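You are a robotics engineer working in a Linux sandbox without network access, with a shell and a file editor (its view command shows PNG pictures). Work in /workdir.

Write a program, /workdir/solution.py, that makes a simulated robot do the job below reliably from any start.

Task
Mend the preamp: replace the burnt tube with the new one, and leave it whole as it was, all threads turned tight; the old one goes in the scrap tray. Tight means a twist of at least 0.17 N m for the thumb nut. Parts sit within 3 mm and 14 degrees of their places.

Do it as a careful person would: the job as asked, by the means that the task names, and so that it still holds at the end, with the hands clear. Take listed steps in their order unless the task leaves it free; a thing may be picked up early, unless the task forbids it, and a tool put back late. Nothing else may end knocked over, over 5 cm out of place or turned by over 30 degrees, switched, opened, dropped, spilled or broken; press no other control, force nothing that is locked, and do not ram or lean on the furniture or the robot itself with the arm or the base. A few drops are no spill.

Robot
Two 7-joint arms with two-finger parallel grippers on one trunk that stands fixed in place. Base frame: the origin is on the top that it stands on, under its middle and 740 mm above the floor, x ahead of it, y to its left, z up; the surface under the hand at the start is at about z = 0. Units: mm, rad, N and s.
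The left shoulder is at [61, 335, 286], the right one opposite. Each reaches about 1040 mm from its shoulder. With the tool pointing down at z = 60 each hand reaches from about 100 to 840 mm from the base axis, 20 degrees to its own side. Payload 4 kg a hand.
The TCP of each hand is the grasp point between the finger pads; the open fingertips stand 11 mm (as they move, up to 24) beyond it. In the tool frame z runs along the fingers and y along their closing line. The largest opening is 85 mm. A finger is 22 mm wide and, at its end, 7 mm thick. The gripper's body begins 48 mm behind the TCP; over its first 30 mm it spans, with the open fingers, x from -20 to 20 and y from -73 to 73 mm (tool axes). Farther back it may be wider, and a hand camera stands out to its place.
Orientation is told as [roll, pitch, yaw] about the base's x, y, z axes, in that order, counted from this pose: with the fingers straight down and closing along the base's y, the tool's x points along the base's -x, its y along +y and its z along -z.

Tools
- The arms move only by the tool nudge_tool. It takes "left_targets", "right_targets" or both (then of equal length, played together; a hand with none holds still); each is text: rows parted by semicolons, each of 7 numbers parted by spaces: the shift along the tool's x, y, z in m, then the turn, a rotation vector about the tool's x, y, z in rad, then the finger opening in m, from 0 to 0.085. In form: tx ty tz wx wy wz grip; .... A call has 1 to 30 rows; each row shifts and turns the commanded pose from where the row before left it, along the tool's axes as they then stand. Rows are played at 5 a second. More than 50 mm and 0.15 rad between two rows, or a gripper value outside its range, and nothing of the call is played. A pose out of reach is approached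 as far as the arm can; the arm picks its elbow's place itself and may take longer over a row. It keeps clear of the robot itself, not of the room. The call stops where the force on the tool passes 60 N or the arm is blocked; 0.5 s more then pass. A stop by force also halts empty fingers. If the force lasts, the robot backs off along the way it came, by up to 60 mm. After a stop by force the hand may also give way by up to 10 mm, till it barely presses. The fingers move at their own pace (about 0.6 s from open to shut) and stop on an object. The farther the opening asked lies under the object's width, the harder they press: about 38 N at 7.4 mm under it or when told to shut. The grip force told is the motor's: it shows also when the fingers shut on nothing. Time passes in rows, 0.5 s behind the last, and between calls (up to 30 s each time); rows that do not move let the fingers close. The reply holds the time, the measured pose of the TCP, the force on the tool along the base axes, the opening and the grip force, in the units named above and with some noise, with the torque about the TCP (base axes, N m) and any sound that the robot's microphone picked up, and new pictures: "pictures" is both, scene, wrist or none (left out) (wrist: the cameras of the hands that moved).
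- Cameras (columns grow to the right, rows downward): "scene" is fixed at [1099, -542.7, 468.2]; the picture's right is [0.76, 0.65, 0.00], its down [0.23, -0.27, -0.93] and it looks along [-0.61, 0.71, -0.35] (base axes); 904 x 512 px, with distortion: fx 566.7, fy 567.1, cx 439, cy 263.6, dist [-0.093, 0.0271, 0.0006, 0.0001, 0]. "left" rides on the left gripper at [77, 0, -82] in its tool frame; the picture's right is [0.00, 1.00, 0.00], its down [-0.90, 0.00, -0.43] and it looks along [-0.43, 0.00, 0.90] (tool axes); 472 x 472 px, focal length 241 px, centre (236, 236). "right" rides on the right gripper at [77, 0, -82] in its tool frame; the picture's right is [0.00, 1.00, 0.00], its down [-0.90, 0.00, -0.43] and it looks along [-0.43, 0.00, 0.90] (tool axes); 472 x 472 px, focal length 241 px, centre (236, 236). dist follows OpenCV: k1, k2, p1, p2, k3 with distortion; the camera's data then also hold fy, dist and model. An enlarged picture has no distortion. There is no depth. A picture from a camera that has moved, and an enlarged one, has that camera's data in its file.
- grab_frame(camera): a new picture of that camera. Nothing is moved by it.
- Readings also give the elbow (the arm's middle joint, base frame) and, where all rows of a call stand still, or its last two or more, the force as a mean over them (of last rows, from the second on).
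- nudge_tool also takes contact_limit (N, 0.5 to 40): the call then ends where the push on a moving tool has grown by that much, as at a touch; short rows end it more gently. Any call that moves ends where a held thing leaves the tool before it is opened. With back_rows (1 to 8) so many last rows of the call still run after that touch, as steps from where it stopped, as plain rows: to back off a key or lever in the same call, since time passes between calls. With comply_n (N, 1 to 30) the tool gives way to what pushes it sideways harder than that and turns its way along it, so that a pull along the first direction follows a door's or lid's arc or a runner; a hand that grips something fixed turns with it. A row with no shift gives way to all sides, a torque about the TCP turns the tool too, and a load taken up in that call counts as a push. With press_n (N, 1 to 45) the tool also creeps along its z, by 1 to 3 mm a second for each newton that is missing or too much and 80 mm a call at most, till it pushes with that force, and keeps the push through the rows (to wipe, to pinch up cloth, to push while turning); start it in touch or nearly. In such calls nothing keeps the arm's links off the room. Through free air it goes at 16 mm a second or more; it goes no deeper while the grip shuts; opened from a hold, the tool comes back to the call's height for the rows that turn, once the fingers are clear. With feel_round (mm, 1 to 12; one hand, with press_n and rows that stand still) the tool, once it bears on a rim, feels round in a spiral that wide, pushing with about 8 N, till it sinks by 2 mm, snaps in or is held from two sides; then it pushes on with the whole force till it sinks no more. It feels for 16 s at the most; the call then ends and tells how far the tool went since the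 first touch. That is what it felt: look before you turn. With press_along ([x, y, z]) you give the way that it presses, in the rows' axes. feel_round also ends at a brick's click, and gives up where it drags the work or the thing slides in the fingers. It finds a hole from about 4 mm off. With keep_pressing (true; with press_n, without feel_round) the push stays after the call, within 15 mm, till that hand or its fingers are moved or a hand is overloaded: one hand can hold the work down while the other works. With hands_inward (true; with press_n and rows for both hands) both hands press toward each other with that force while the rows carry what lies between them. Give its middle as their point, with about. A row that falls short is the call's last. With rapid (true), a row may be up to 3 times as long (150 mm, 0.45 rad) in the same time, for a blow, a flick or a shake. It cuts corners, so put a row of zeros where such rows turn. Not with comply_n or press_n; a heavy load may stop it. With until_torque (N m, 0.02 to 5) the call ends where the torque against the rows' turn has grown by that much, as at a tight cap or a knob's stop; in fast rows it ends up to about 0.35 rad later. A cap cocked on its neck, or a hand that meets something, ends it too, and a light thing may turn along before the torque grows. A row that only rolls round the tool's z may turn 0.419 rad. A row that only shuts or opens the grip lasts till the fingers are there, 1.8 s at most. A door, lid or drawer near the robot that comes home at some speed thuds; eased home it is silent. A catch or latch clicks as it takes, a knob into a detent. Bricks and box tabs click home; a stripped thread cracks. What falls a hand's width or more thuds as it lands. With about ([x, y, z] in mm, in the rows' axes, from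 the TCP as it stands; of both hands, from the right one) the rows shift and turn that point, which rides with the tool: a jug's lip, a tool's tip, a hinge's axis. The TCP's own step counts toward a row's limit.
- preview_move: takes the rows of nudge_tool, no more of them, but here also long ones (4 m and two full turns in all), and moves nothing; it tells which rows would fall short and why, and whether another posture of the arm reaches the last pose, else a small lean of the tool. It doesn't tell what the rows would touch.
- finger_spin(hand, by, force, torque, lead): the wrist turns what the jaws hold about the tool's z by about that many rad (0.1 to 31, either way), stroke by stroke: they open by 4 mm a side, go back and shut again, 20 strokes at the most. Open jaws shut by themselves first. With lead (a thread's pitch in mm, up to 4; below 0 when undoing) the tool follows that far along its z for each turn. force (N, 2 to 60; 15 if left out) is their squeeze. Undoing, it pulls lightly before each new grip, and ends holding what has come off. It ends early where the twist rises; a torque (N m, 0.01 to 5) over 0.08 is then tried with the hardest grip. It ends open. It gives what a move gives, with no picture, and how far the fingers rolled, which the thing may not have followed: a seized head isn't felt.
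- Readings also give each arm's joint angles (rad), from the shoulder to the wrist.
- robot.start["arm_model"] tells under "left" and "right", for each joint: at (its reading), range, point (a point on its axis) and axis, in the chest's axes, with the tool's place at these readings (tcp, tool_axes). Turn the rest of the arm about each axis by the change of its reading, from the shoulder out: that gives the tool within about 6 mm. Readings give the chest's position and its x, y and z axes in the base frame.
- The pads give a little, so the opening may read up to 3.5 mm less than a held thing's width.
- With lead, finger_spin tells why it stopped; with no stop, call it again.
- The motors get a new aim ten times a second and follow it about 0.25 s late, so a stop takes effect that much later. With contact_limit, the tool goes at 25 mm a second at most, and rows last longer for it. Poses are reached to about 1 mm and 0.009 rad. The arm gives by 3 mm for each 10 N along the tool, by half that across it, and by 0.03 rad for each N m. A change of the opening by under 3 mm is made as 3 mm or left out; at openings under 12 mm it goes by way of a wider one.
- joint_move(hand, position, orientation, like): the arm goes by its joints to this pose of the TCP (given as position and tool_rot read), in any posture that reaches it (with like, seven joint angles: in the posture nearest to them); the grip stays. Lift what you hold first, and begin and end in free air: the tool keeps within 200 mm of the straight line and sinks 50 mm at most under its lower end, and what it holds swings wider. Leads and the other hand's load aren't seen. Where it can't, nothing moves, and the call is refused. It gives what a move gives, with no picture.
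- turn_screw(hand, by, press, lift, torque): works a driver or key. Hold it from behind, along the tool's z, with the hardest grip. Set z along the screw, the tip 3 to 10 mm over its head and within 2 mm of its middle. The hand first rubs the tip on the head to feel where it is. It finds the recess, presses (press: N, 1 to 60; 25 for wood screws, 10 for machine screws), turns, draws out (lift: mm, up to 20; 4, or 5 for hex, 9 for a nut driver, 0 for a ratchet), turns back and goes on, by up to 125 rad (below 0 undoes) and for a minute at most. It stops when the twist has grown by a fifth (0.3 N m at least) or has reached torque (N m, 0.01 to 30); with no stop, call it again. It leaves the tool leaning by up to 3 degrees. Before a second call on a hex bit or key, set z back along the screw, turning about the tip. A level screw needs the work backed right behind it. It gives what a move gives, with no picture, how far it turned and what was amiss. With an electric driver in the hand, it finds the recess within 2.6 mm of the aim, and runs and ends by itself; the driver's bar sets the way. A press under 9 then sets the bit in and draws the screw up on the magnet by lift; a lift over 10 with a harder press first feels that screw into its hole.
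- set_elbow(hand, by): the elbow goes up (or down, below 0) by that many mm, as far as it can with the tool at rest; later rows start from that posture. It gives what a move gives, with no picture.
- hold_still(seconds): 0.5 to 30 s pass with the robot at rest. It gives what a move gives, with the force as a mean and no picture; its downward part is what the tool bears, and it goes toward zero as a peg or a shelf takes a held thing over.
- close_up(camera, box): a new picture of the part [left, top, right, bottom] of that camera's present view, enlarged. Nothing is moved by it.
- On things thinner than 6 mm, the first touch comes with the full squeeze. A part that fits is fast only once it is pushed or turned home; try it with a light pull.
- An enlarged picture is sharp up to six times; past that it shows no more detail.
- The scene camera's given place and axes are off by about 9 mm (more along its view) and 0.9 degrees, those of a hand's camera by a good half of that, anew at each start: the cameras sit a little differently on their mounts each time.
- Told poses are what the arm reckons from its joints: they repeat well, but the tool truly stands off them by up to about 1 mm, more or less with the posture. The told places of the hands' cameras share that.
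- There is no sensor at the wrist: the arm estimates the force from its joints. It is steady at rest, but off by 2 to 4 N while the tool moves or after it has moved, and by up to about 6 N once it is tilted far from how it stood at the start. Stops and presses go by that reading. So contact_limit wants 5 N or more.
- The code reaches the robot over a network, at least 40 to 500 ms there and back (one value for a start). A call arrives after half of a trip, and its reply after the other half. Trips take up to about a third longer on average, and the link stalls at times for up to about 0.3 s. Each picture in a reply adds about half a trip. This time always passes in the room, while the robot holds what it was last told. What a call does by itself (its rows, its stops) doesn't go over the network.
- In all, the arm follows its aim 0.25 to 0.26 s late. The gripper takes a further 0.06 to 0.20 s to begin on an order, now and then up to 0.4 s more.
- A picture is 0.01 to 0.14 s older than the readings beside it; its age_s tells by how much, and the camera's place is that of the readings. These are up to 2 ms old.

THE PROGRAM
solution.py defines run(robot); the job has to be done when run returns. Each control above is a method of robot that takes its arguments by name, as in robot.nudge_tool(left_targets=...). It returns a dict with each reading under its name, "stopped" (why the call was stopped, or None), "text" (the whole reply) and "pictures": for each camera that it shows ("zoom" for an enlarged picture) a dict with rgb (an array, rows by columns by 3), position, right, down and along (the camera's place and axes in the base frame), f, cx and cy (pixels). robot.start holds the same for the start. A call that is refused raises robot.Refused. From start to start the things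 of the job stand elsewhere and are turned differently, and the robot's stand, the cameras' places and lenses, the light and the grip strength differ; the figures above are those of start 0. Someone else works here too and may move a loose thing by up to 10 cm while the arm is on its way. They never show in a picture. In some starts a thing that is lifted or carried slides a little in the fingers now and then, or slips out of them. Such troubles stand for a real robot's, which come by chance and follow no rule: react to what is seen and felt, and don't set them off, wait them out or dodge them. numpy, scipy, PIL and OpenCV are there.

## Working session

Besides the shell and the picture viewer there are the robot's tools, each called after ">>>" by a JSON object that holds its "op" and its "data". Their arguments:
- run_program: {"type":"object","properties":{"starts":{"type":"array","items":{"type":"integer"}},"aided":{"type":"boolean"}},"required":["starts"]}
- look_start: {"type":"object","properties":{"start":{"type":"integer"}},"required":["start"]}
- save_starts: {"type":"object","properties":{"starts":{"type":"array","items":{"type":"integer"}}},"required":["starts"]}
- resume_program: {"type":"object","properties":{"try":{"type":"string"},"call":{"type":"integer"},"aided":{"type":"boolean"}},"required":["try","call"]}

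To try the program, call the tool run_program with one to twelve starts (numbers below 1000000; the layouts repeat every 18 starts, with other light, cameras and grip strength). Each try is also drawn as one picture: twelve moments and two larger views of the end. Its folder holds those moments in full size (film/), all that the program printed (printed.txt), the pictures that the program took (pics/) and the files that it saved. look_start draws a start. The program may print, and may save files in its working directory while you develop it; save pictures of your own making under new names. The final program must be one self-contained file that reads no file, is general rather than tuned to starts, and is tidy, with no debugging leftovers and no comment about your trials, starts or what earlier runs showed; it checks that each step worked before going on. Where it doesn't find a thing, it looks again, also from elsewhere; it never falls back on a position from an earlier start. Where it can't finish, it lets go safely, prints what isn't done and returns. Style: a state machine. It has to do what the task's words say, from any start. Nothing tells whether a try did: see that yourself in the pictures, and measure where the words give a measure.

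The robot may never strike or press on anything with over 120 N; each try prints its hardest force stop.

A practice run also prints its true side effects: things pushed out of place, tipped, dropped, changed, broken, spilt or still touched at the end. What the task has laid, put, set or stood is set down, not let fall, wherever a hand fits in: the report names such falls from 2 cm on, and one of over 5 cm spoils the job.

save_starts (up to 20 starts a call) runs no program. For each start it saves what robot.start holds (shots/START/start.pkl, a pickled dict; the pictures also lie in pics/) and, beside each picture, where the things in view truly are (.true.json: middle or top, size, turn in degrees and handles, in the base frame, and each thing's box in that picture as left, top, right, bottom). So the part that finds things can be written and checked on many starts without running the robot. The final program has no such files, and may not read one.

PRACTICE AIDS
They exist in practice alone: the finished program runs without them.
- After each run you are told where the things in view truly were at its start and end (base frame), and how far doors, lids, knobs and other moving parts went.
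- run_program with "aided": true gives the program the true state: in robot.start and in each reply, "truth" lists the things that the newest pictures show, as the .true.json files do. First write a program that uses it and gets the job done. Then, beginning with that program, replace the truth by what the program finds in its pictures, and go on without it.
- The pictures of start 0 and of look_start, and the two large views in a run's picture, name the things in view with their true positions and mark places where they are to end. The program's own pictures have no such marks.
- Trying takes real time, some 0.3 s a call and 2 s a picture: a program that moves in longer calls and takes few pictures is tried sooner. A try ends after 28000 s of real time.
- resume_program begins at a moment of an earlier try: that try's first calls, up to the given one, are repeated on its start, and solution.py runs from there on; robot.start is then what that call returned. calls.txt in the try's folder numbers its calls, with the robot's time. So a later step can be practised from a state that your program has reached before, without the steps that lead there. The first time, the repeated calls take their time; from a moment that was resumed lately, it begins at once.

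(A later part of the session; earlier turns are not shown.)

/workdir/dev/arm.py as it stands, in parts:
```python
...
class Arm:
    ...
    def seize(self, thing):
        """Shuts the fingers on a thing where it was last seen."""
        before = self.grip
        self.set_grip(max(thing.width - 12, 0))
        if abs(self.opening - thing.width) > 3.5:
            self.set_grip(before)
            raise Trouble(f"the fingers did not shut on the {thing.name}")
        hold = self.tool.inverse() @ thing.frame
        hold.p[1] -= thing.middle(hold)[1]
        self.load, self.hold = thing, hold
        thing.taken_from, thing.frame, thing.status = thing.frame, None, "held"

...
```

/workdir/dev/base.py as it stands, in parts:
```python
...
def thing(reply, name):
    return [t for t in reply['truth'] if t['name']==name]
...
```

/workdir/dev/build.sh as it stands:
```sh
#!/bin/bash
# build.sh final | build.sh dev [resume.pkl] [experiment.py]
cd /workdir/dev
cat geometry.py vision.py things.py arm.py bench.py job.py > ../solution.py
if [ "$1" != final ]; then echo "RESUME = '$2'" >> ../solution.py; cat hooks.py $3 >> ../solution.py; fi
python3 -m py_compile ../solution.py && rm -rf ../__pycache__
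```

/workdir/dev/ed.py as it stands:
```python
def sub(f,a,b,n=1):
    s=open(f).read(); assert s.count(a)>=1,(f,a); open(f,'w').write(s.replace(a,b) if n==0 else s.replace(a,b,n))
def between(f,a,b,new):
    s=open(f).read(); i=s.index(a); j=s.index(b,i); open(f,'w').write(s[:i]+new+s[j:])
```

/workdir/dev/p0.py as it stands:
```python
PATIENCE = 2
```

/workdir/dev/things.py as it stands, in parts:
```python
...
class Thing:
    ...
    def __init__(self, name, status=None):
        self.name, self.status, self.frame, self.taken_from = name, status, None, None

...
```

```bash
cd /workdir/dev && cat bench.py
```

```text
# ---------------------------------------------------------------- looking, planning and carrying

class Bench:
    """What is known of the things on the bench, and the means to find and move them."""

    def __init__(self, robot):
        self.rig = Rig(robot)
        self.arms = self.rig.arms
        self.preamp, self.block, self.tray = Preamp("preamp"), Block("tube holder"), Tray("scrap tray")
        self.cage = Cage("cage", "fitted")
        self.nuts = [Nut("right thumb nut", "tight", -1), Nut("left thumb nut", "tight", 1)]
        self.new, self.good = Tube("new tube", "loose"), Tube("good tube", "plugged")
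        self.old = BurntTube("burnt tube", "plugged")
        self.things = [self.preamp, self.block, self.tray, self.cage, self.new, self.good, self.old] + self.nuts
        self.station = None

    # Obstacles

    def boxes(self, *ignored):
        return [box for thing in self.things if thing.frame and thing.status != "lost" and thing not in ignored
                for box in thing.boxes(thing.frame)]

    def furniture(self, sunk=0.0):
        """The table, the work board and the leaflet that leans behind it."""
        table = Box(ORIGIN, (-2000, -2000, -100), (2000, 2000, -sunk))
        if self.station is None:
            return [table, Box(ORIGIN, (-2000, -2000, 0), (2000, 2000, 270))]
        return [table, Box(self.station, (-165, -260, -50), (175, 280, BOARD_TOP - sunk)),
                Box(self.station.moved((-205, 10, 0), (0, -0.5, 0)), (-60, -215, -30), (0, 215, 305))]

    def obstacles(self, *ignored):
        return self.furniture(2.5) + self.boxes(*ignored)

    def floor(self, point):
        """The height of what a small thing would lie on at this place."""
        boxes = self.furniture()[:2] + [thing.boxes(thing.frame)[0] for thing in (self.preamp, self.tray) if thing.frame]
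        tops = [box.frame(0, 0, box.high[2])[2] for box in boxes]
        return max(top for box, top in zip(boxes, tops) if box.distance(at_height(point, top - 1)) < 0)

    # Moving about

    def margin(self, arm, pose, opening, boxes, extra=None, lift=40.0):
        """How comfortable a working pose is; below zero it cannot be taken."""
        ease = arm.ease(pose, pose.lifted(lift))
        if ease < 0:
            return ease - 50
        room = arm.room(pose, opening, boxes, extra)
        return 4 * min(room, 4.5) + (0.3 * min(ease, 50) if room > 0 else 0)

    def travel(self, arm, goal, grip=None):
        """Takes a hand up, across and down to a pose, as low as is safe, with the other hand at home."""
        for other in self.arms:
            if other is not arm and np.linalg.norm(other.aim.p - other.home.p) > 10:
                self.fly(other, other.home)
        self.fly(arm, goal, grip)

    def fly(self, arm, goal, grip=None):
        if arm.contorted() and not arm.load:
            arm.unwind()
        grip = arm.grip if grip is None else grip
        opening = arm.opening if arm.load else grip
        extra = arm.load.points(arm.hold) if arm.load else None
        boxes, routes = self.obstacles(), []
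        for height in np.arange(min(arm.aim.p[2], goal.p[2]), 440, 12.0):
            up, over = arm.raised(arm.aim, height), arm.raised(goal, height)
            poses = [up] + arm.path(up, over, 20.0)
            room = min(arm.room(pose, opening, boxes, extra) for pose in poses)
            routes.append((min(room, arm.ease(*poses, passing=True) + 15), -height, up, over))
            if routes[-1][0] > 6:
                break
        margin, _, up, over = max(routes, key=lambda route: route[:2])
        if margin < 0:
            raise Trouble(f"there is no free way for the {arm.side} hand")
        if grip != arm.grip and up is not arm.aim:
            arm.move(up)
        arm.grip = grip
        arm.move(up, over, goal)

    def nearest_arm(self, point):
        """The arm at work if it reaches a place well, else the one that reaches it better."""
        def merit(arm):
            above = Frame(point + 130 * UP, hand_down(bearing(point - arm.shoulder)))
            return arm.ease(above) + 60 * (np.linalg.norm(arm.aim.p - arm.home.p) > 10)
        return max(self.arms, key=merit)

    def hover(self, arm, point, distance, roll=0.0, aside=0.0):
        """Brings the open hand's camera over a place."""
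        boxes = self.obstacles()
        for extra in np.arange(0, 300, 15.0):
            pose = arm.vantage(point, distance + extra, roll).moved((aside, 0, 0))
            if arm.room(pose, 85, boxes) > 10:
                break
        self.travel(arm, pose, 85.0)

    # Looking

    def locate(self, thing, views, guess, spread, reaches, about=None):
        """Fits a thing's outline near a guess; spread allows shifts and turns along the axes of about."""
        about = about or guess
        local, spread, others = about.inverse() @ guess, np.array(spread, float), self.boxes(thing)
        free = np.eye(6)[spread > 0]

        def place(values):
            return about.moved(*(values @ free).reshape(2, 3)) @ local

        values, share = fit(views, lambda values, view: thing.edges(view, place(values)).behind(view, others),
                            np.zeros(len(free)), spread[spread > 0], reaches)
        return place(values), share

    def best_fit(self, thing, view, guesses, spread, about=None):
        """The best of the fits from several guesses; the first guess is the likeliest."""
        fits = []
        for guess in guesses:
            frame, share = self.locate(thing, [view], guess, spread, thing.reaches, about)
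            fits.append((share + 0.06 * (not fits), frame, share))
            if share > 0.88:
                break
        return max(fits, key=lambda entry: entry[0])[1:]

    def candidates(self, thing, view, near, radius, count):
        """Free places near a point where a picture shows something like the thing at rest, best first."""
        found, others = [], self.boxes(thing)
        pitch = thing.grain * np.clip(radius / 100, 1 / 3, 1)
        for floor in thing.floors:
            for spot, score in search([view], thing.pattern(floor), near, radius, pitch, thing.turns,
                                      others + self.furniture()[2:], 6):
                frame = thing.resting(spot, self.floor(spot.p))
                inside = thing.middle(frame) + 0.6 * (thing.points(frame, 6.0) - thing.middle(frame))
                free = all(box.distance(inside).min() > 0 for box in others)
                if score > thing.least_score and abs(self.floor(spot.p) - floor) < 20 and free:
                    found.append((score, frame))
        return [frame for _, frame in sorted(found, key=lambda entry: -entry[0])][:count]

    def recognise(self, thing, view, near, radius=25.0):
        """Fixes a thing's place if this close picture shows it near a point."""
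        for guess in self.candidates(thing, view, near, radius, 1):
            frame, share = self.best_fit(thing, view, thing.variants(guess), thing.spread)
            if share > thing.least_share:
                thing.frame = frame
                return True
        return False

    def find(self, thing, near):
        """Looks for a thing round a place and then all over the bench; gives the close picture of it."""
        before, thing.frame = thing.frame, None
        spots = [(0, -200), (0, 200), (110, 0), (0, -420), (0, 420), (-130, -150), (-130, 150), (200, -250), (200, 250)]
        spots = sorted((self.station(u, v, 20) for u, v in spots), key=lambda spot: np.linalg.norm(spot - near))
        try:
            for index, spot in enumerate([at_height(near, 20)] + spots):
                arm = self.nearest_arm(spot)
                self.hover(arm, spot, thing.survey_height, roll=(0.0, 0.9, -0.9)[index % 3])
                for guess in self.candidates(thing, arm.look(), spot, 240, 2):
                    middle = thing.middle(guess)
                    arm = self.nearest_arm(middle)
                    self.hover(arm, middle, 1.8 * thing.size)
                    view = arm.look(middle, thing.size + 15)
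                    if self.recognise(thing, view, middle):
                        return view
            raise Trouble(f"the {thing.name} is nowhere to be seen")
        finally:
            thing.frame = thing.frame or before

    def see_preamp(self, view, reaches=(8, 5, 3, 1.5, 1, 0.7)):
        """Follows the preamp, which creeps under the work, with all that is mounted on it."""
        before = self.preamp.frame
        frame, share = self.locate(self.preamp, [view], before, (3, 3, 0, 0, 0, 0.02), reaches)
        if share < 0.45:
            self.preamp.status = "lost"
            raise Trouble("the preamp is not where it was")
        self.shift_preamp(frame)

    def shift_preamp(self, frame):
        shift = frame @ self.preamp.frame.inverse()
        for thing in self.things[3:]:
            if thing.frame and self.floor(thing.frame.p) == DECK:
                thing.frame = shift @ thing.frame
        self.preamp.frame = frame

    def see_load(self, arm, view):
        """Measures how the held thing sits in the fingers, as it may have slid."""
        thing = arm.load
        slides = [(0, 0, 0), (0, 6, 0), (0, 12, 0), (0, 18, 0), (7, 0, 0), (-7, 0, 0), (14, 0, 0), (-14, 0, 0),
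                  (0, 0, 0.25), (0, 0, -0.25)]
        guesses = [view.tool.moved((x, 0, z), (0, tilt, 0)) @ arm.hold for x, z, tilt in slides]
        frame, share = self.best_fit(thing, view, guesses, thing.play, view.tool)
        if share > thing.least_share:
            arm.hold = view.tool.inverse() @ frame

    def see_nut_on_stud(self, arm, nut, height, doubt):
        """Measures a nut together with the chassis and the cage under it; gives its top's height."""
        start = self.preamp.frame.moved((0, nut.side * STUD_SPAN, 0))
        view = arm.look(start(0, nut.side * 8, 72), 52)

        def places(values):
            stud = start.moved((*values[:2], 0), (0, 0, values[2]))
            preamp = stud.moved((0, -nut.side * STUD_SPAN, 0))
            return preamp, preamp.moved((*values[3:5], DECK)), stud.lifted(values[5])

        def outline(values, view):
            preamp, cage, top = places(values)
            return Edges.joined(self.preamp.edges(view, preamp).behind(view, self.cage.boxes(cage) + nut.boxes(top)),
                                self.cage.edges(view, cage).behind(view, nut.boxes(top)), nut.edges(view, top))

        values, _ = fit([view], outline, [0, 0, 0, 0, 0, height], [3, 3, 0.015, 0.5, 0.5, doubt],
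                        (6, 4, 2.5, 1.5, 1, 0.6, 0.4))
        preamp, cage, top = places(values)
        if self.locate(nut, [view], top, (0.2, 0.2, 0, 0, 0, 0), (0.5,))[1] < nut.least_share:
            raise Trouble(f"the {nut.name} is not seen on its stud")
        self.shift_preamp(preamp)
        self.cage.frame, nut.frame = cage, top
        return values[5]

    # Carrying

    def descend(self, arm, pose, slack=3.0):
        """Lowers the open hand round a thing, feeling its way."""
        arm.settle(pose.lifted(arm.aim.p[2] - pose.p[2]), 0.5)
        arm.feel(pose.p[2] - arm.aim.p[2], limit=9.0, step=4.0)
        if arm.tool.p[2] > pose.p[2] + slack:
            arm.move(pose.lifted(45))
            raise Trouble("something is in the way of the fingers")

    def lower(self, arm, place, slack=3.0, tolerance=0.4):
        """Sets the load down at a place until it bears; tells whether it got all the way."""
        pose = arm.carrying(place)
        arm.settle(pose.lifted(arm.aim.p[2] - pose.p[2]), tolerance)
        arm.feel(pose.p[2] - 6 - arm.aim.p[2])
        return arm.tool.p[2] < pose.p[2] + slack

    def rise(self, arm, height):
        arm.move(arm.raised(arm.aim, arm.aim.p[2] + height), step=12.0)

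    def plan_tube(self, tube, slants, sources, targets):
        """The best arm, side grasp, first frame and last frame to take a tube from one place to another."""
        boxes, plans = self.obstacles(tube), []
        for arm, slant, camera, along in itertools.product(self.arms, slants, (1, -1), (40, 46, 34, 52, 27, 20, 14, 8)):
            grasp = tube.side_grasp(slant, camera, along)
            ends = []
            for frames in (sources, targets):
                margins = [self.margin(arm, frame @ grasp, TUBE_GAP, boxes) for frame in frames]
                ends.append((max(margins), frames[int(np.argmax(margins))]))
                if ends[-1][0] < 0:
                    break
            margins = [margin for margin, _ in ends]
            merit = min(margins) + 0.1 * sum(margins) - 0.1 * abs(along - 41) - 0.5 * slants.index(slant)
            plans.append((merit - 100 * (min(margins) < 0), arm, grasp, ends[0][1], ends[-1][1]))
        merit, *plan = max(plans, key=lambda entry: entry[0])
        return plan if merit > -50 else None
```

```bash
cd /workdir/dev && sed -n 1,330p job.py
```

```text
# ---------------------------------------------------------------- the job

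SWING, NUT_GAP, NUT_GRIP, TUBE_GAP, CAGE_GAP = 0.6, 32.0, 12.0, 37.0, 68.0
PATIENCE, MOST_STEPS, PROOF_TWIST = 4, 120, 0.24
SEATED = DECK + FLANGE + NUT_HEIGHT
STROKE_RISE = 2 * SWING / (2 * math.pi)


class Job(Bench):
    """The state machine: each state is one checked step, and next_state reads what is still to do."""

    def __init__(self, robot):
        super().__init__(robot)
        self.surveyed = self.inspected = self.keyed = False
        self.first_sight, self.target, self.burnt_side = True, None, None

    def next_state(self):
        if not self.surveyed:
            return self.survey,
        if "pop" in self.rig.listen():
            for tube in (self.new, self.good):
                tube.status = "unseated" if tube.status == "plugged" else tube.status
        inside = self.old.status == "plugged" or self.new.status != "plugged" or self.good.status != "plugged"
        if self.preamp.status == "lost":
            return self.refind_preamp,
        for arm in self.arms:
            if arm.load in self.nuts:
                return (self.park_nut if inside or self.cage.status != "fitted" else self.start_nut), arm
            if arm.load is self.cage:
                return (self.park_cage if inside else self.fit_cage), arm
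            if arm.load is self.old:
                return self.scrap_old_tube, arm
            if arm.load is self.new:
                return (self.plug_new_tube if self.keyed else self.set_down_new_tube), arm
        for thing, state in zip([self.cage, self.new, self.old] + self.nuts,
                                [self.refind_cage] + [self.refind_tube] * 2 + [self.refind_nut] * 2):
            if thing.status == "lost":
                return state, thing
        if self.old.status == "loose":
            return self.fetch_old_tube,
        if self.new.status == "loose":
            return self.fetch_new_tube,
        if inside:
            for nut in self.nuts:
                if nut.status in ("tight", "threaded"):
                    return self.unscrew_nut, nut
            if self.cage.status == "fitted":
                return self.take_cage,
            if self.old.status == "plugged":
                return self.pull_old_tube,
            if self.new.status == "standing":
                return self.take_new_tube,
            return self.press_tube, self.new if self.new.status == "unseated" else self.good
        if self.cage.status == "parked":
            return self.take_cage,
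        for nut in self.nuts:
            if nut.status != "tight":
                return (self.screw_nut if nut.status == "threaded" else self.take_nut), nut
        return None if self.inspected else (self.inspect,)

    def attempt(self, state, *arguments):
        """Runs one state and tells whether it worked."""
        try:
            state(*arguments)
            return True
        except (Trouble, self.rig.robot.Refused) as trouble:
            print(f"{state.__name__}: {trouble}")
            for arm in self.arms:
                arm.aim = arm.tool if np.linalg.norm(arm.aim.p - arm.tool.p) > 4 else arm.aim
            return False

    def run(self):
        setbacks = collections.Counter()
        for _ in range(MOST_STEPS):
            step = self.next_state()
            if step is None or setbacks[step] > PATIENCE:
                break
            setbacks[step] += not self.attempt(*step)
        for arm in sorted(self.arms, key=lambda arm: not arm.load):
            if arm.load and not self.attempt(self.put_away, arm) and arm.load:
                self.attempt(self.let_go, arm)
            self.attempt(self.fly, arm, arm.home) or self.attempt(arm.unwind)
        self.report()

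    def report(self):
        wanted = {self.old: "scrapped", self.new: "plugged", self.good: "plugged", self.cage: "fitted",
                  self.nuts[0]: "tight", self.nuts[1]: "tight"}
        left = [f"the {thing.name} is {thing.status}, not {status}" for thing, status in wanted.items()
                if thing.status != status]
        if not left and not self.inspected:
            left.append("the last look at the work failed")
        print("Not done: " + "; ".join(left) + "." if left else "The preamp is mended.")

    # Getting to know the bench

    def survey(self):
        views = [arm.view(arm.lens) for arm in self.arms]
        for arm in self.arms:
            arm.unwind()
        self.station = None
        for arm in self.arms + [None]:
            frame, score = search(views, self.preamp.pattern(0), vec(500, 0, 0), 350, 10, self.preamp.turns)[0]
            if score > 0.4 and self.first_sight or arm is None:
                break
            self.travel(arm, Frame((470, 120 * arm.sign, 400), hand_down(-0.6 * arm.sign)), 85.0)
            views.append(arm.look())
        self.first_sight = False
        self.mount_on(frame)
        self.station = frame
        views = [view for arm in self.arms[::-1] for view in self.calibrate(arm)]
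        self.station = self.preamp.frame
        for thing, side in ((self.block, -1), (self.tray, 1)):
            near = self.station(0, 205 * side, 20)
            if not any(self.recognise(thing, view, near, 110) for view in views[::-1]):
                self.find(thing, near)
        self.surveyed = True

    def mount_on(self, frame):
        """Places the preamp with its cage and nuts."""
        self.preamp.frame, self.cage.frame = frame, frame.lifted(DECK)
        for nut in self.nuts:
            nut.frame = frame.moved((0, nut.side * STUD_SPAN, SEATED))

    def calibrate(self, arm):
        """Finds how a hand's camera sits on its mount, from three looks at the preamp."""
        start, views = self.preamp.frame, []
        for roll, distance in ((1.1, 220), (0, 150), (-1.1, 150)):
            self.hover(arm, start(-20, 60 * arm.sign, 70), distance, roll * arm.sign)
            views.append(arm.look())

        def outline(values, view):
            view.place(values[:6])
            self.mount_on(start.moved((*values[6:8], 0), (0, 0, values[8])))
            return Edges.joined(*(thing.edges(view, thing.frame).behind(view, self.boxes(thing))
                                  for thing in [self.preamp, self.cage] + self.nuts))

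        values, share = fit(views, outline, np.zeros(9), [5, 4, 8, 0.007, 0.007, 0.007, 10, 10, 0.06],
                            (18, 14, 10, 7, 4, 2.5, 1.5, 1, 1))
        for view in views:
            outline(values, view)
        if share < 0.5:
            raise Trouble("the preamp's outline does not fit")
        arm.mount, around = values[:6], self.preamp.frame.out(border((-150, -155), (95, 155), BOARD_TOP, 15.0))
        board = np.vstack([view.colours(around)[view.shows(around, self.boxes())] for view in views])
        gain = BOARD_COLOUR / np.median(board, axis=0)
        arm.gain[:] = gain / np.prod(gain) ** (1 / 3)
        return views

    def refind_preamp(self):
        """Looks for the preamp from above, with a free hand, when a close look has missed it."""
        middle = self.preamp.frame(-30, 0, DECK)
        arm = min(self.arms, key=lambda arm: (arm.load is not None, np.linalg.norm(middle - arm.shoulder)))
        self.hover(arm, middle, 260)
        view = arm.look()
        guess, _ = search([view], self.preamp.pattern(0), middle, 160, 8, self.preamp.turns)[0]
        frame, share = self.locate(self.preamp, [view], guess, (10, 10, 0, 0, 0, 0.06), (16, 12, 8, 5, 3, 1.5, 1))
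        if share < 0.45:
            raise Trouble("the preamp is not to be seen")
        self.shift_preamp(frame)
        self.preamp.status = None

    def inspect(self):
        """A last look at the burnt tube in the tray and at the cage and nuts on the preamp."""
        self.find(self.tray, self.tray.frame.p)
        self.refind_tube(self.old)
        for nut in self.nuts:
            arm = self.nut_arm(nut)
            self.travel(arm, self.nut_pose(nut, SEATED + 22), NUT_GAP + 4)
            self.see_preamp(arm.look(), (8, 5, 3, 1.5))
            if self.see_nut_on_stud(arm, nut, SEATED, 1.5) > SEATED + 1.5:
                nut.status = "threaded"
                return
        self.inspected = self.old.status == "scrapped"

    # Giving up

    def put_away(self, arm):
        if arm.load in self.nuts:
            self.park_nut(arm)
        elif arm.load is self.cage:
            self.park_cage(arm)
        elif abs((arm.aim @ arm.hold).R[2, 2]) > 0.9 and arm.load is self.new:
            self.target = level(*self.block.frame.p, (arm.aim @ arm.hold).yaw)
            self.set_down_new_tube(arm)
        else:
            self.let_go(arm)

    def let_go(self, arm):
        """Lowers the load until it bears on something, and opens the hand there."""
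        arm.feel(20 - arm.aim.p[2], step=4.0)
        arm.release(arm.load.width + 10, "loose")
        self.rise(arm, 50)

    # Lying tubes

    @staticmethod
    def round_about(frame):
        return [frame.moved((0, 0, 0), (0, 0, angle)) for angle in np.radians(np.arange(0, 360, 20))]

    def free_beds(self, tube):
        """Places on the board where a tube can lie with room all round it."""
        beds = [lying(*self.station(u, v, BOARD_TOP + BASE_RADIUS), self.station.yaw + k * math.pi / 2)
                for u, v in ((110, -190), (-95, -195), (115, -90), (115, 20), (115, 130)) for k in range(4)]
        return [bed for bed in beds if min(box.distance(tube.points(bed)).min() for box in self.boxes(tube)) > 22]

    def fetch_new_tube(self):
        """Picks up the lying tube so as to stand it in the holder, or failing that to lay it more handily."""
        tube, self.keyed = self.new, False
        view = self.find(tube, tube.middle(tube.frame) if tube.frame else self.block.frame.p)
        plan = (self.plan_tube(tube, [1.3, 1.05, 1.57], [tube.frame], self.round_about(self.block.frame))
                or self.plan_tube(tube, [1.57, 1.3, 1.85, 1.05], [tube.frame], self.free_beds(tube)))
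        if plan is None:
            raise Trouble("the fingers find no room round the new tube")
        arm, grasp, _, self.target = plan
        self.take_lying_tube(arm, tube, grasp, view)

    def fetch_old_tube(self):
        tube = self.old
        view = self.find(tube, tube.middle(tube.frame))
        plan = self.plan_tube(tube, [1.57, 1.3, 1.85, 1.05], [tube.frame], self.tray_beds())
        if plan is None:
            raise Trouble("the fingers find no room round the burnt tube")
        self.take_lying_tube(plan[0], tube, plan[1], view)

    def take_lying_tube(self, arm, tube, grasp, first):
        before = tube.middle(tube.frame)
        self.travel(arm, (tube.frame @ grasp).lifted(40), TUBE_GAP + 10)
        view = arm.look(before, 60)
        frame, share = self.locate(tube, [view], tube.frame, tube.spread, tube.reaches)
        if share < tube.least_share or np.linalg.norm(tube.middle(frame) - before) > 6:
            raise Trouble(f"the {tube.name} is no longer where it was seen")
        both, share = self.locate(tube, [first, view], frame, (4, 4, 4, 0.1, 0.1, 0), (2.5, 1.5, 1.3))
        tube.frame = both if share > tube.least_share else frame
        tube.frame = Frame(tube.frame.p, axes(UP, tube.frame.R[:, 2]))
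        arm.grip = TUBE_GAP
        self.descend(arm, tube.frame @ grasp)
        arm.seize(tube)
        self.rise(arm, 12)

    def set_down_new_tube(self, arm):
        tube, upright = self.new, self.target.R[2, 2] > 0.5
        self.travel(arm, arm.carrying(self.target).lifted(30))
        self.see_load(arm, arm.look(tube.middle(arm.tool @ arm.hold), 65))
        arm.move(arm.carrying(self.target).lifted(18 if upright else 8), step=10.0)
        if not self.lower(arm, self.target, 6.0, 0.8):
            self.rise(arm, 20)
            raise Trouble("the new tube did not get down onto its place")
        arm.release(TUBE_GAP + 5, "standing" if upright else "loose")
        self.rise(arm, 70)

    def refind_tube(self, tube):
        """Finds out whether a tube that has left the fingers stands in its socket or the holder, or lies."""
        near = tube.middle(tube.frame)
        seats = [(self.block.frame, "standing")] if tube is self.new else []
        if self.burnt_side and (tube is self.old) == (self.old.status != "scrapped" and self.new.status != "plugged"):
            seats.append((self.preamp.socket(self.burnt_side), "unseated" if tube is self.new else "plugged"))
        self.clear_hands()
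        for seat, status in seats:
            if np.hypot(*(seat.p - near)[:2]) < 40:
                arm = self.nearest_arm(seat.p)
                self.hover(arm, tube.middle(seat), 95, aside=30)
                view = arm.look(tube.middle(seat), 60)
                frame, share = self.best_fit(tube, view, [seat, seat.lifted(10)], (3, 3, 3, 0.05, 0.05, 0))
                if share > tube.least_share:
                    tube.frame, tube.status = frame, status
                    return
        self.find(tube, near)
        in_tray = (abs(self.tray.frame.into(tube.middle(tube.frame))) < (55, 40, 25)).all()
        tube.status = "scrapped" if in_tray and tube is self.old else "loose"

    def clear_hands(self):
        """Draws a hand that has lost its load straight up out of the way."""
        for arm in self.arms:
            if arm.aim.p[2] < 260:
                self.rise(arm, 45)

    # Thumb nuts

    def nut_pose(self, nut, height, roll=0.0):
        """The tool over a stud with its camera away from the cage, to grip a nut whose top is this high."""
        stud = self.preamp.stud(nut.side)
        return Frame(at_height(stud.p, height + NUT_GRIP), hand_down(stud.yaw + nut.side * math.pi / 2 + roll))

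    def nut_arm(self, nut):
        poses = [self.nut_pose(nut, height, roll) for height in (SEATED, SEATED + 45) for roll in (-SWING, 0, SWING)]
        return max(self.arms, key=lambda arm: arm.ease(*poses))

    def reach_nut(self, nut, height, doubt):
        """Brings the open fingers round a nut on its stud; gives the arm and the nut's height."""
        arm = self.nut_arm(nut)
        self.travel(arm, self.nut_pose(nut, height + 22), NUT_GAP + 4)
        self.see_preamp(arm.look(), (8, 5, 3, 1.5))
        height = self.see_nut_on_stud(arm, nut, height, doubt)
        arm.grip = NUT_GAP
        self.descend(arm, self.nut_pose(nut, height))
        return arm, height

    def strokes(self, arm, nut, height, way, count):
        """Turns a nut off (way 1) or on (-1) by short strokes that keep clear of the cage; ends gripping it."""
        for first in range(0, count, 3):
            rows = []
            for _ in range(min(3, count - first)):
                rows += arm.rest(1, NUT_GAP) + arm.line(self.nut_pose(nut, height, -way * SWING), arc=0.41)
                rows += arm.rest(1) + arm.rest(1, 0.0)
                height = max(height + way * STROKE_RISE, SEATED)
                rows += arm.line(self.nut_pose(nut, height, way * SWING), arc=0.41) + arm.rest(1)
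            if arm.play(rows) or abs(arm.opening - nut.width) > 2:
                arm.set_grip(NUT_GAP)
                self.rise(arm, 25)
                raise Trouble(f"the {nut.name} could not be turned")
        return height

    def check_nut(self, arm, nut, height):
        """Lets go of a nut on its stud and measures its height."""
        arm.set_grip(NUT_GAP)
        arm.play(arm.line(self.nut_pose(nut, height), arc=0.41) + arm.rest(2))
        return self.see_nut_on_stud(arm, nut, height, 1.5)

    def unscrew_nut(self, nut):
        arm, height = self.reach_nut(nut, nut.frame.p[2], 0.3 if nut.status == "tight" else 1.5)
        nut.status = "threaded"
        for _ in range(14):
            count = int(np.clip(math.ceil((SEATED + 5.8 - height) / STROKE_RISE), 3, 12))
            height = self.check_nut(arm, nut, self.strokes(arm, nut, height, 1, count))
            if height > SEATED + 4.5:
                arm.settle(self.nut_pose(nut, height), 0.6)
                arm.seize(nut)
                low = arm.tool.p[2]
```

```bash
cd /workdir/dev && sed -n 331,640p job.py; cat summ.py; cat lab.py
```

```text
                arm.play(arm.line(arm.aim.lifted(3.5)) + arm.rest(2))
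                if arm.tool.p[2] - low > 2.2 and not arm.feel(12.0, limit=9.0, step=3.0):
                    return
                arm.move(self.nut_pose(nut, height))
                arm.release(NUT_GAP, "threaded")
        raise Trouble(f"the {nut.name} does not come off")

    def nut_grasps(self, top):
        return [Frame(top + NUT_GRIP * UP, hand_down(self.preamp.frame.yaw + angle))
                for angle in np.radians(np.arange(0, 360, 30))]

    def park_nut(self, arm):
        nut = arm.load
        boxes = self.obstacles()
        spots = [(35, 110), (-38, 105), (35, 85), (90, 160), (-100, 160)]
        options = []
        for rank, (u, v) in enumerate(spots):
            spot = self.preamp.frame(u, v * nut.side, 0)
            for pose in self.nut_grasps(at_height(spot, self.floor(spot) + NUT_HEIGHT)):
                away = abs(wrap(pose.yaw - arm.aim.yaw))
                margin = self.margin(arm, pose.lifted(1), NUT_GAP, boxes, nut.points(arm.hold) - vec(0, 0, 6))
                options.append((min(margin, 15) - 2 * rank - away, pose))
        pose = max(options, key=lambda option: option[0])[1]
        self.travel(arm, pose.lifted(18))
        if not self.lower(arm, pose @ arm.hold, 9.0, 1.0):
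            self.rise(arm, 20)
            raise Trouble(f"the {nut.name}'s place is not free")
        arm.release(NUT_GAP, "parked")
        self.rise(arm, 30)

    def refind_nut(self, nut):
        """Finds out whether a nut that has left the fingers sits on its stud or lies elsewhere."""
        self.clear_hands()
        if np.hypot(*(self.preamp.stud(nut.side).p - nut.frame.p)[:2]) < 12:
            arm = self.nut_arm(nut)
            self.travel(arm, self.nut_pose(nut, SEATED + 30), NUT_GAP + 4)
            if self.attempt(self.see_nut_on_stud, arm, nut, SEATED + 6, 1.5):
                nut.status = "threaded"
                return
        self.find(nut, nut.frame.p)
        nut.status = "parked"

    def take_nut(self, nut):
        arm, boxes, stud = self.nut_arm(nut), self.obstacles(nut), self.nut_pose(nut, SEATED)
        pose = max(self.nut_grasps(nut.frame.p), key=lambda pose: min(
            self.margin(arm, pose.lifted(1), NUT_GAP, boxes), 15) - abs(wrap(pose.yaw - stud.yaw)))
        self.travel(arm, pose.lifted(25), NUT_GAP + 8)
        frame, share = self.best_fit(nut, arm.look(nut.frame.p, 30), nut.variants(nut.frame), nut.spread)
        if share < nut.least_share:
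            nut.status = "lost"
            raise Trouble(f"the {nut.name} is no longer where it was seen")
        nut.frame, arm.grip = level(*frame.p, pose.yaw), NUT_GAP
        self.descend(arm, Frame(nut.frame.p + NUT_GRIP * UP, pose.R))
        arm.seize(nut)
        self.rise(arm, 10)

    def start_nut(self, arm):
        nut, stud = arm.load, Stud("stud")
        self.travel(arm, self.nut_pose(nut, STUD_TOP + NUT_HEIGHT + 30))
        self.see_preamp(arm.look(), (8, 5, 3, 1.5))
        guess = self.preamp.stud(nut.side)
        view = arm.look(guess.p + 18 * UP, 42)
        self.see_load(arm, view)
        tip, share = self.locate(stud, [view], guess, (1.5, 1.5, 0, 0, 0, 0), (2, 1.2, 0.7, 0.4))
        if share > 0.5:
            self.shift_preamp(Frame(self.preamp.frame.p + tip.p - guess.p, self.preamp.frame.R))
        place = level(*self.preamp.stud(nut.side).p[:2], SEATED + 6, (arm.aim @ arm.hold).yaw)
        for shift in [vec(0, 0, 0)] + [1.4 * heading(place.yaw + k * math.pi / 3) for k in (0, 3, 1, 4, 2, 5)]:
            trial = Frame(place.p + shift, place.R)
            arm.move(arm.carrying(trial).lifted(11), step=10.0)
            if self.lower(arm, trial, 2.5):
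                arm.release(NUT_GAP, "threaded")
                return
            self.rise(arm, 4)
        self.rise(arm, 20)
        raise Trouble(f"the {nut.name} did not go onto its stud")

    def withstands_twist(self, arm, nut):
        """Whether the wrist's twist on a seated nut rises to well over what counts as tight."""
        arm.play(arm.line(self.nut_pose(nut, SEATED, 0.35), arc=0.41) + arm.rest(2))
        reply = self.rig.call("finger_spin", hand=arm.side, by=0.7, force=30, torque=PROOF_TWIST, lead=1.0)
        arm.aim = arm.tool
        return "torque asked for" in (reply["stopped"] or "")

    def screw_nut(self, nut):
        arm, height = self.reach_nut(nut, nut.frame.p[2], 1.5)
        for _ in range(10):
            count = int(np.clip(math.ceil((height - SEATED) / STROKE_RISE) + 3, 4, 12))
            height = self.check_nut(arm, nut, self.strokes(arm, nut, height, -1, count))
            if height < SEATED + 1.2 and all(self.withstands_twist(arm, nut) for _ in range(2)):
                nut.status = "tight"
                self.rise(arm, 30)
                return
        raise Trouble(f"the {nut.name} does not get tight")

    # The cage

    def cage_grasp(self, end):
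        return Frame((0, 0, CAGE_HEIGHT - 10), hand_down(end * math.pi / 2))

    def cage_spots(self):
        return [self.station.moved((u, v, BOARD_TOP)) for v in (0, -50, 50, -100, 100) for u in (112, 130)]

    def plan_cage(self, arms, grasps):
        """The best arm, grasp and parking place for carrying the cage between the preamp and the board."""
        cage, boxes, plans = self.cage, self.obstacles(self.cage), []
        seat = self.preamp.frame.lifted(DECK)
        for arm, grasp in itertools.product(arms, grasps):
            spots = self.cage_spots() if cage.status in ("fitted", "held") else [cage.frame]
            for rank, spot in enumerate(spots):
                points = cage.points(grasp.inverse()) - vec(0, 0, 10)
                margin = min(self.margin(arm, spot @ grasp, CAGE_GAP, boxes, points, 140),
                             20 + 0.3 * arm.ease(seat @ grasp, (seat @ grasp).lifted(90)))
                plans.append((margin - 0.3 * rank, arm, grasp, spot))
        return max(plans, key=lambda plan: plan[0])[1:]

    def refind_cage(self, cage):
        self.clear_hands()
        self.find(cage, cage.frame.p)
        on_studs = np.linalg.norm(cage.frame.p - self.preamp.frame.lifted(DECK).p) < 4
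        square = abs(math.sin(cage.frame.yaw - self.preamp.frame.yaw)) < 0.04
        cage.status = "fitted" if on_studs and square else "parked"

    def take_cage(self):
        cage = self.cage
        if abs(wrap(cage.frame.yaw - self.preamp.frame.yaw)) > math.pi / 2:
            cage.frame = cage.frame.moved((0, 0, 0), (0, 0, math.pi))
        arm, grasp, _ = self.plan_cage(self.arms, [self.cage_grasp(1), self.cage_grasp(-1)])
        self.travel(arm, (cage.frame @ grasp).lifted(54), CAGE_GAP)
        view = arm.look()
        frame, share = self.locate(cage, [view], cage.frame, cage.spread, cage.reaches)
        if share < cage.least_share:
            cage.status = "lost"
            raise Trouble("the cage is no longer where it was seen")
        cage.frame, fitted = frame, cage.status == "fitted"
        self.descend(arm, frame @ grasp)
        arm.seize(cage)
        if fitted:
            for tube, side in ((self.old, 1), (self.good, -1)):
                tube.frame = tube.frame or self.preamp.socket(side)
            if arm.feel(24.0, limit=15.0, step=3.0):
                arm.move(frame @ grasp, step=5.0)
                arm.release(CAGE_GAP, "fitted")
                self.rise(arm, 40)
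                raise Trouble("the cage is caught")
        self.rise(arm, 40 if fitted else 20)
        self.see_load(arm, arm.look())

    def park_cage(self, arm):
        _, _, spot = self.plan_cage([arm], [arm.hold.inverse()])
        self.travel(arm, arm.carrying(spot).lifted(25))
        self.see_load(arm, arm.look())
        arm.move(arm.carrying(spot).lifted(8), step=10.0)
        if not self.lower(arm, spot, 5.0, 1.5):
            self.rise(arm, 30)
            raise Trouble("the cage's place is not free")
        arm.release(CAGE_GAP, "parked")
        self.rise(arm, 50)

    def fit_cage(self, arm):
        self.travel(arm, arm.carrying(self.preamp.frame.lifted(152)))
        for height in (100, STUD_TOP + 5):
            view = arm.look()
            self.see_load(arm, view)
            self.cage.frame = view.tool @ arm.hold
            try:
                self.see_preamp(view)
            finally:
                self.cage.frame = None
            arm.move(arm.carrying(self.preamp.frame.lifted((arm.aim @ arm.hold).p[2])))
            arm.move(arm.carrying(self.preamp.frame.lifted(height)), step=8.0)
        seat = self.preamp.frame.lifted(DECK)
        for u, v, yaw in ((0, 0, 0), (0, 1.5, 0), (0, -1.5, 0), (1.5, 0, 0), (-1.5, 0, 0), (0, 0, 0.016), (0, 0, -0.016)):
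            trial = seat.moved((u, v, 0), (0, 0, yaw))
            arm.move(arm.carrying(trial).lifted(21), step=8.0)
            if self.lower(arm, trial):
                arm.release(CAGE_GAP, "fitted")
                self.rise(arm, 50)
                return
            self.rise(arm, 4)
        self.rise(arm, 70)
        raise Trouble("the cage did not go onto its studs")

    # The tubes

    def tell_tubes_apart(self):
        """The burnt tube is the one whose mirrored dome has turned white."""
        middle = self.preamp.frame(0, 0, 120)
        arm = self.nearest_arm(middle)
        self.hover(arm, middle, 110)
        view = arm.look()
        self.see_preamp(view)
        cap = np.vstack([circle(radius, GLASS_HEIGHT + math.sqrt(GLASS_RADIUS ** 2 - radius ** 2), 12) for radius in (3, 6, 9)])
        pale = {side: np.median(view.colours(self.preamp.socket(side).out(cap)).min(axis=1)) for side in (-1, 1)}
        self.burnt_side = max(pale, key=pale.get)
        self.old.frame, self.good.frame = (self.preamp.socket(side * self.burnt_side) for side in (1, -1))

    def tray_beds(self):
        tray = self.tray.frame
        return [lying(*tray(0, 0, BASE_RADIUS), tray.yaw + angle) for angle in (0, math.pi)]

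    def pull_old_tube(self):
        tube = self.old
        self.tell_tubes_apart()
        self.find(self.tray, self.tray.frame.p)
        plan = self.plan_tube(tube, [0.87, 1.05, 0.7], self.round_about(tube.frame), self.tray_beds())
        if plan is None:
            raise Trouble("no grasp leads from the burnt tube to the tray")
        arm, grasp, source, _ = plan
        self.travel(arm, (source @ grasp).lifted(45), TUBE_GAP)
        frame, share = self.locate(tube, [arm.look(tube.middle(source), 65)], source, (2, 2, 1, 0, 0, 0), tube.reaches)
        if share < 0.3:
            raise Trouble("the burnt tube is not where it was seen")
        tube.frame = frame
        self.descend(arm, frame @ grasp)
        arm.seize(tube)
        try:
            arm.move(arm.aim.lifted(22), step=3.0)
        finally:
            self.rig.sounds = self.rig.listen()[1:]

    def scrap_old_tube(self, arm):
        tube, boxes = self.old, self.obstacles()
        beds = self.tray_beds()
        bed = max(beds, key=lambda bed: self.margin(arm, arm.carrying(bed), TUBE_GAP, boxes))
        self.travel(arm, arm.carrying(bed).lifted(32))
        self.see_load(arm, arm.look(tube.middle(arm.tool @ arm.hold), 60))
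        arm.move(arm.carrying(bed).lifted(10), step=10.0)
        if not self.lower(arm, bed, 8.0, 1.5):
            self.rise(arm, 30)
            raise Trouble("the burnt tube did not get down into the tray")
        arm.release(TUBE_GAP, "scrapped")
        self.rise(arm, 50)

    def take_new_tube(self):
        tube = self.new
        arm, views = self.nearest_arm(tube.frame.p), []
        for roll in (0, 2.0, -2.0, 1.0, -1.0):
            self.hover(arm, tube.middle(tube.frame), 85, roll, 30)
            views.append(arm.look(tube.middle(tube.frame), 50))
            frame, share = self.locate(tube, views, Frame(at_height(tube.frame.p, BLOCK_TOP), yawed(0)),
                                       (4, 4, 0.5, 0.03, 0.03, 0), tube.reaches)
            if share < tube.least_share:
                tube.status = "lost"
                raise Trouble("the new tube does not stand in the holder")
            keyed = tube.keyed(views[-1], frame)
            tube.frame = keyed or frame
            if keyed:
                break
        else:
            raise Trouble("the new tube's key stripe is not seen")
        socket, boxes = self.preamp.socket(self.burnt_side), self.obstacles(tube)
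        grasps = [Frame((0, 0, TUBE_HEIGHT - 5), hand_down(angle)) for angle in (0.5, -0.5, 0, 0.9, -0.9)]
        arm, grasp = max(itertools.product(self.arms, grasps), key=lambda plan: min(
            self.margin(plan[0], tube.frame @ plan[1], TUBE_GAP, boxes, lift=100),
            self.margin(plan[0], socket @ plan[1], TUBE_GAP, boxes, lift=100)))
        self.travel(arm, (tube.frame @ grasp).lifted(40), TUBE_GAP + 6)
        view = arm.look(tube.middle(tube.frame), 50)
        tube.frame, share = self.locate(tube, [view], tube.frame, (2, 2, 0.5, 0.01, 0.01, 0), tube.reaches)
        if share < tube.least_share:
            tube.status = "lost"
            raise Trouble("the new tube is no longer in the holder")
        self.descend(arm, tube.frame @ grasp)
        arm.seize(tube)
        self.keyed = True
        self.rise(arm, 22)

    def plug_new_tube(self, arm):
        tube = self.new
        self.travel(arm, arm.carrying(self.preamp.socket(self.burnt_side)).lifted(26))
        self.see_preamp(arm.look())
        view = arm.look(tube.middle(arm.tool @ arm.hold), 50)
        self.see_load(arm, view)
        keyed = tube.keyed(view, view.tool @ arm.hold)
        if keyed:
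            arm.hold = view.tool.inverse() @ keyed
        socket = self.preamp.socket(self.burnt_side)
        arm.move(arm.carrying(socket).lifted(16), step=8.0)
        if not self.lower(arm, socket, 3.5):
            self.rise(arm, 20)
            raise Trouble("the new tube did not go into the socket")
        arm.feel(-24.0, limit=27.0)
        arm.release(TUBE_GAP - 2, "plugged" if "snap" in self.rig.sounds else "unseated")
        tube.frame = socket
        self.rise(arm, 45)

    def press_tube(self, tube):
        """Pushes a tube that is in its socket home with the shut fingertips."""
        middle = self.preamp.frame(0, 0, 120)
        arm = self.nearest_arm(middle)
        self.hover(arm, middle, 110)
        self.see_preamp(arm.look())
        tube.frame = self.preamp.socket(self.burnt_side if tube is self.new else -self.burnt_side)
        pose = Frame(tube.frame(0, 0, TUBE_HEIGHT + finger_length(0)), hand_down(bearing(middle - arm.shoulder)))
        self.travel(arm, pose.lifted(18), 0.0)
        arm.settle(pose.lifted(14))
        arm.feel(-20.0)
        inside = abs(arm.tool.p[2] - pose.p[2]) < 4
        if inside:
            arm.feel(-24.0, limit=25.0)
        self.rise(arm, 30)
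        if not inside:
            tube.status = "lost" if tube is self.new else tube.status
            raise Trouble(f"the {tube.name} does not sit in its socket")
        tube.status = "plugged"


def run(robot):
    Job(robot).run()
import sys,glob,re
for d in sorted(glob.glob('/workdir/runs/%s_*'%sys.argv[1]), key=lambda d:int(d.split('start')[-1])):
    L=open(d+'/log.txt').read().split('\n'); print('==',d.split('/')[-1]); state=''
    for l in L:
        if re.match(r'c\d',l): state=l
        m=re.match(r'\s+fit\d+ v\S+ (\S+) ([\d.]+)',l)
        low=m and float(m.group(2))<(float(sys.argv[2]) if len(sys.argv)>2 else 0.0)
        odd=re.match(r'\s+c\d',l) and not re.search(r'HEARD (snap|pop)\b.*|touch$|torque asked for',l)
        if '!!' in l or 'SLID' in l or low or odd or 'Error' in l or 'line ' in l: print('  [%s]'%state[:32],l.strip()[:170])
    e=L[-2]; print('  ',e[:16], 'ALL' if e.count('tight')==2 and 'scrapped' in e and 'fitted' in e and e.count('plugged')==2 else e[16:])
import pickle, json, glob, os, time, sys
for _f in ('geometry.py','vision.py','things.py','arm.py','bench.py','job.py'):
    if os.path.exists('/workdir/dev/'+_f): exec(compile(open('/workdir/dev/'+_f).read(),_f,'exec'))
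np.set_printoptions(precision=2, suppress=True, linewidth=190)
def tool_of(d,h): return Frame(d[h+'_position'], Rotation.from_euler('xyz',d[h+'_tool_rot']).as_matrix()@DOWN)
def load(path, mount=np.zeros(6), by_camera=False):
    c=pickle.load(open(path if path.startswith('/') else '/workdir/runs/'+path+'.pkl','rb')); d=c['last']; h=c['cam']
    tool=tool_of(d,h)
    if by_camera:
        R=axes(np.array(c['right']),np.array(c['along']))@CAMERA_AXES.T; tool=Frame(np.array(c['position'])-R@CAMERA_AT,R)
    v=View(c,tool,d[h+'_opening'],mount,np.ones(3)); v.truth=c.get('truth'); v.name=path; return v
def shot(s,h):
    d=pickle.load(open('/workdir/shots/%d/start.pkl'%s,'rb')); return View(d['pictures'][h],tool_of(d,h),d[h+'_opening'],np.zeros(6),np.ones(3))
def shot_truth(s):
    T=json.load(open(glob.glob('/workdir/shots/%d/pics/*scene*.true.json'%s)[0])); return T if isinstance(T,list) else T.get('things',T)
def amp_truth(T):
    c=[t for t in T if t['name']=='tube preamp'][0]; y=math.radians(c['yaw']-90); p=vec(*c['centre'])+28*heading(y); return level(p[0],p[1],0,y)
def draw(view, edges=None, up=2, reach=None, pts=None):
    im=cv2.resize(view.image.astype(np.uint8)[:,:,::-1],None,fx=up,fy=up,interpolation=cv2.INTER_CUBIC).copy()
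    P=lambda q:(int((q[0]+.5)*up*16-8),int((q[1]+.5)*up*16-8))
    if edges is not None:
        px,n,miss,step,seen,band=edge_offsets(view,edges,reach or 0.5)
        for q,nn,m,s,ok in zip(px,n,miss,step,seen):
            if not ok: continue
            good=s>8 and abs(m)<0.5*band
            cv2.circle(im,P(q),20,(0,255,0) if good else (255,0,255),-1,cv2.LINE_AA,4)
    if pts is not None:
        for q in view.project(np.atleast_2d(pts)): cv2.drawMarker(im,(P(q)[0]//16,P(q)[1]//16),(255,255,0),cv2.MARKER_CROSS,9)
    return im
def sheet(ims,cols,out='/tmp/a.png'):
    h=max(i.shape[0] for i in ims); w=max(i.shape[1] for i in ims)
    W=np.zeros((h*((len(ims)+cols-1)//cols),w*cols,3),np.uint8)
    for k,i in enumerate(ims): W[h*(k//cols):h*(k//cols)+i.shape[0], w*(k%cols):w*(k%cols)+i.shape[1]]=i
    cv2.imwrite(out,W)
def wire(im, proj, box, col=(0,255,0), up=1):
    c=np.array([[ (box.low,box.high)[(i>>k)&1][k] for k in range(3)] for i in range(8)]); q=(proj(box.frame.out(c))+.5)*up
    for i in range(8):
        for k in range(3):
            if not (i>>k)&1: cv2.line(im,tuple(q[i].astype(int)),tuple(q[i|1<<k].astype(int)),col,1,cv2.LINE_AA)
class FakeBench(Bench):
    def __init__(self, d):
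        class R: pass
        r=R(); r.start=pickle.load(open('/workdir/shots/0/start.pkl','rb')); Bench.__init__(self,r)
        for t in self.things:
            if t.name in d['things']:
                p,Rm,st=d['things'][t.name]; t.frame=Frame(p,Rm); t.status=st
        self.station=self.preamp.frame
def vload(run,n):
    d=pickle.load(open(glob.glob('/workdir/runs/%03d_*/v%03d.pkl'%(run,n) if isinstance(run,int) else '/workdir/runs/%s/v%03d.pkl'%(run,n))[0],'rb'))
    v=View(d,Frame(d['p'],d['R']),d['opening'],d['mount'],d['gain']); v.d=d; v.truth=d['truth']
    v.hold=Frame(*d['hold']) if d['hold'] else None
    return v,FakeBench(d)
```

```bash
cd /workdir/dev && python3 - <<'E'
from ed import *
sub('job.py','''        if self.burnt_side and (tube is self.old) == (self.old.status != "scrapped" and self.new.status != "plugged"):
''','''        if self.burnt_side:
''')
sub('things.py','self.name, self.status, self.frame, self.taken_from = name, status, None, None','self.name, self.status, self.frame = name, status, None')
sub('arm.py','thing.taken_from, thing.frame, thing.status = thing.frame, None, "held"','thing.frame, thing.status = None, "held"')
E
./build.sh dev "" p0.py
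```

```text
(no output)
```

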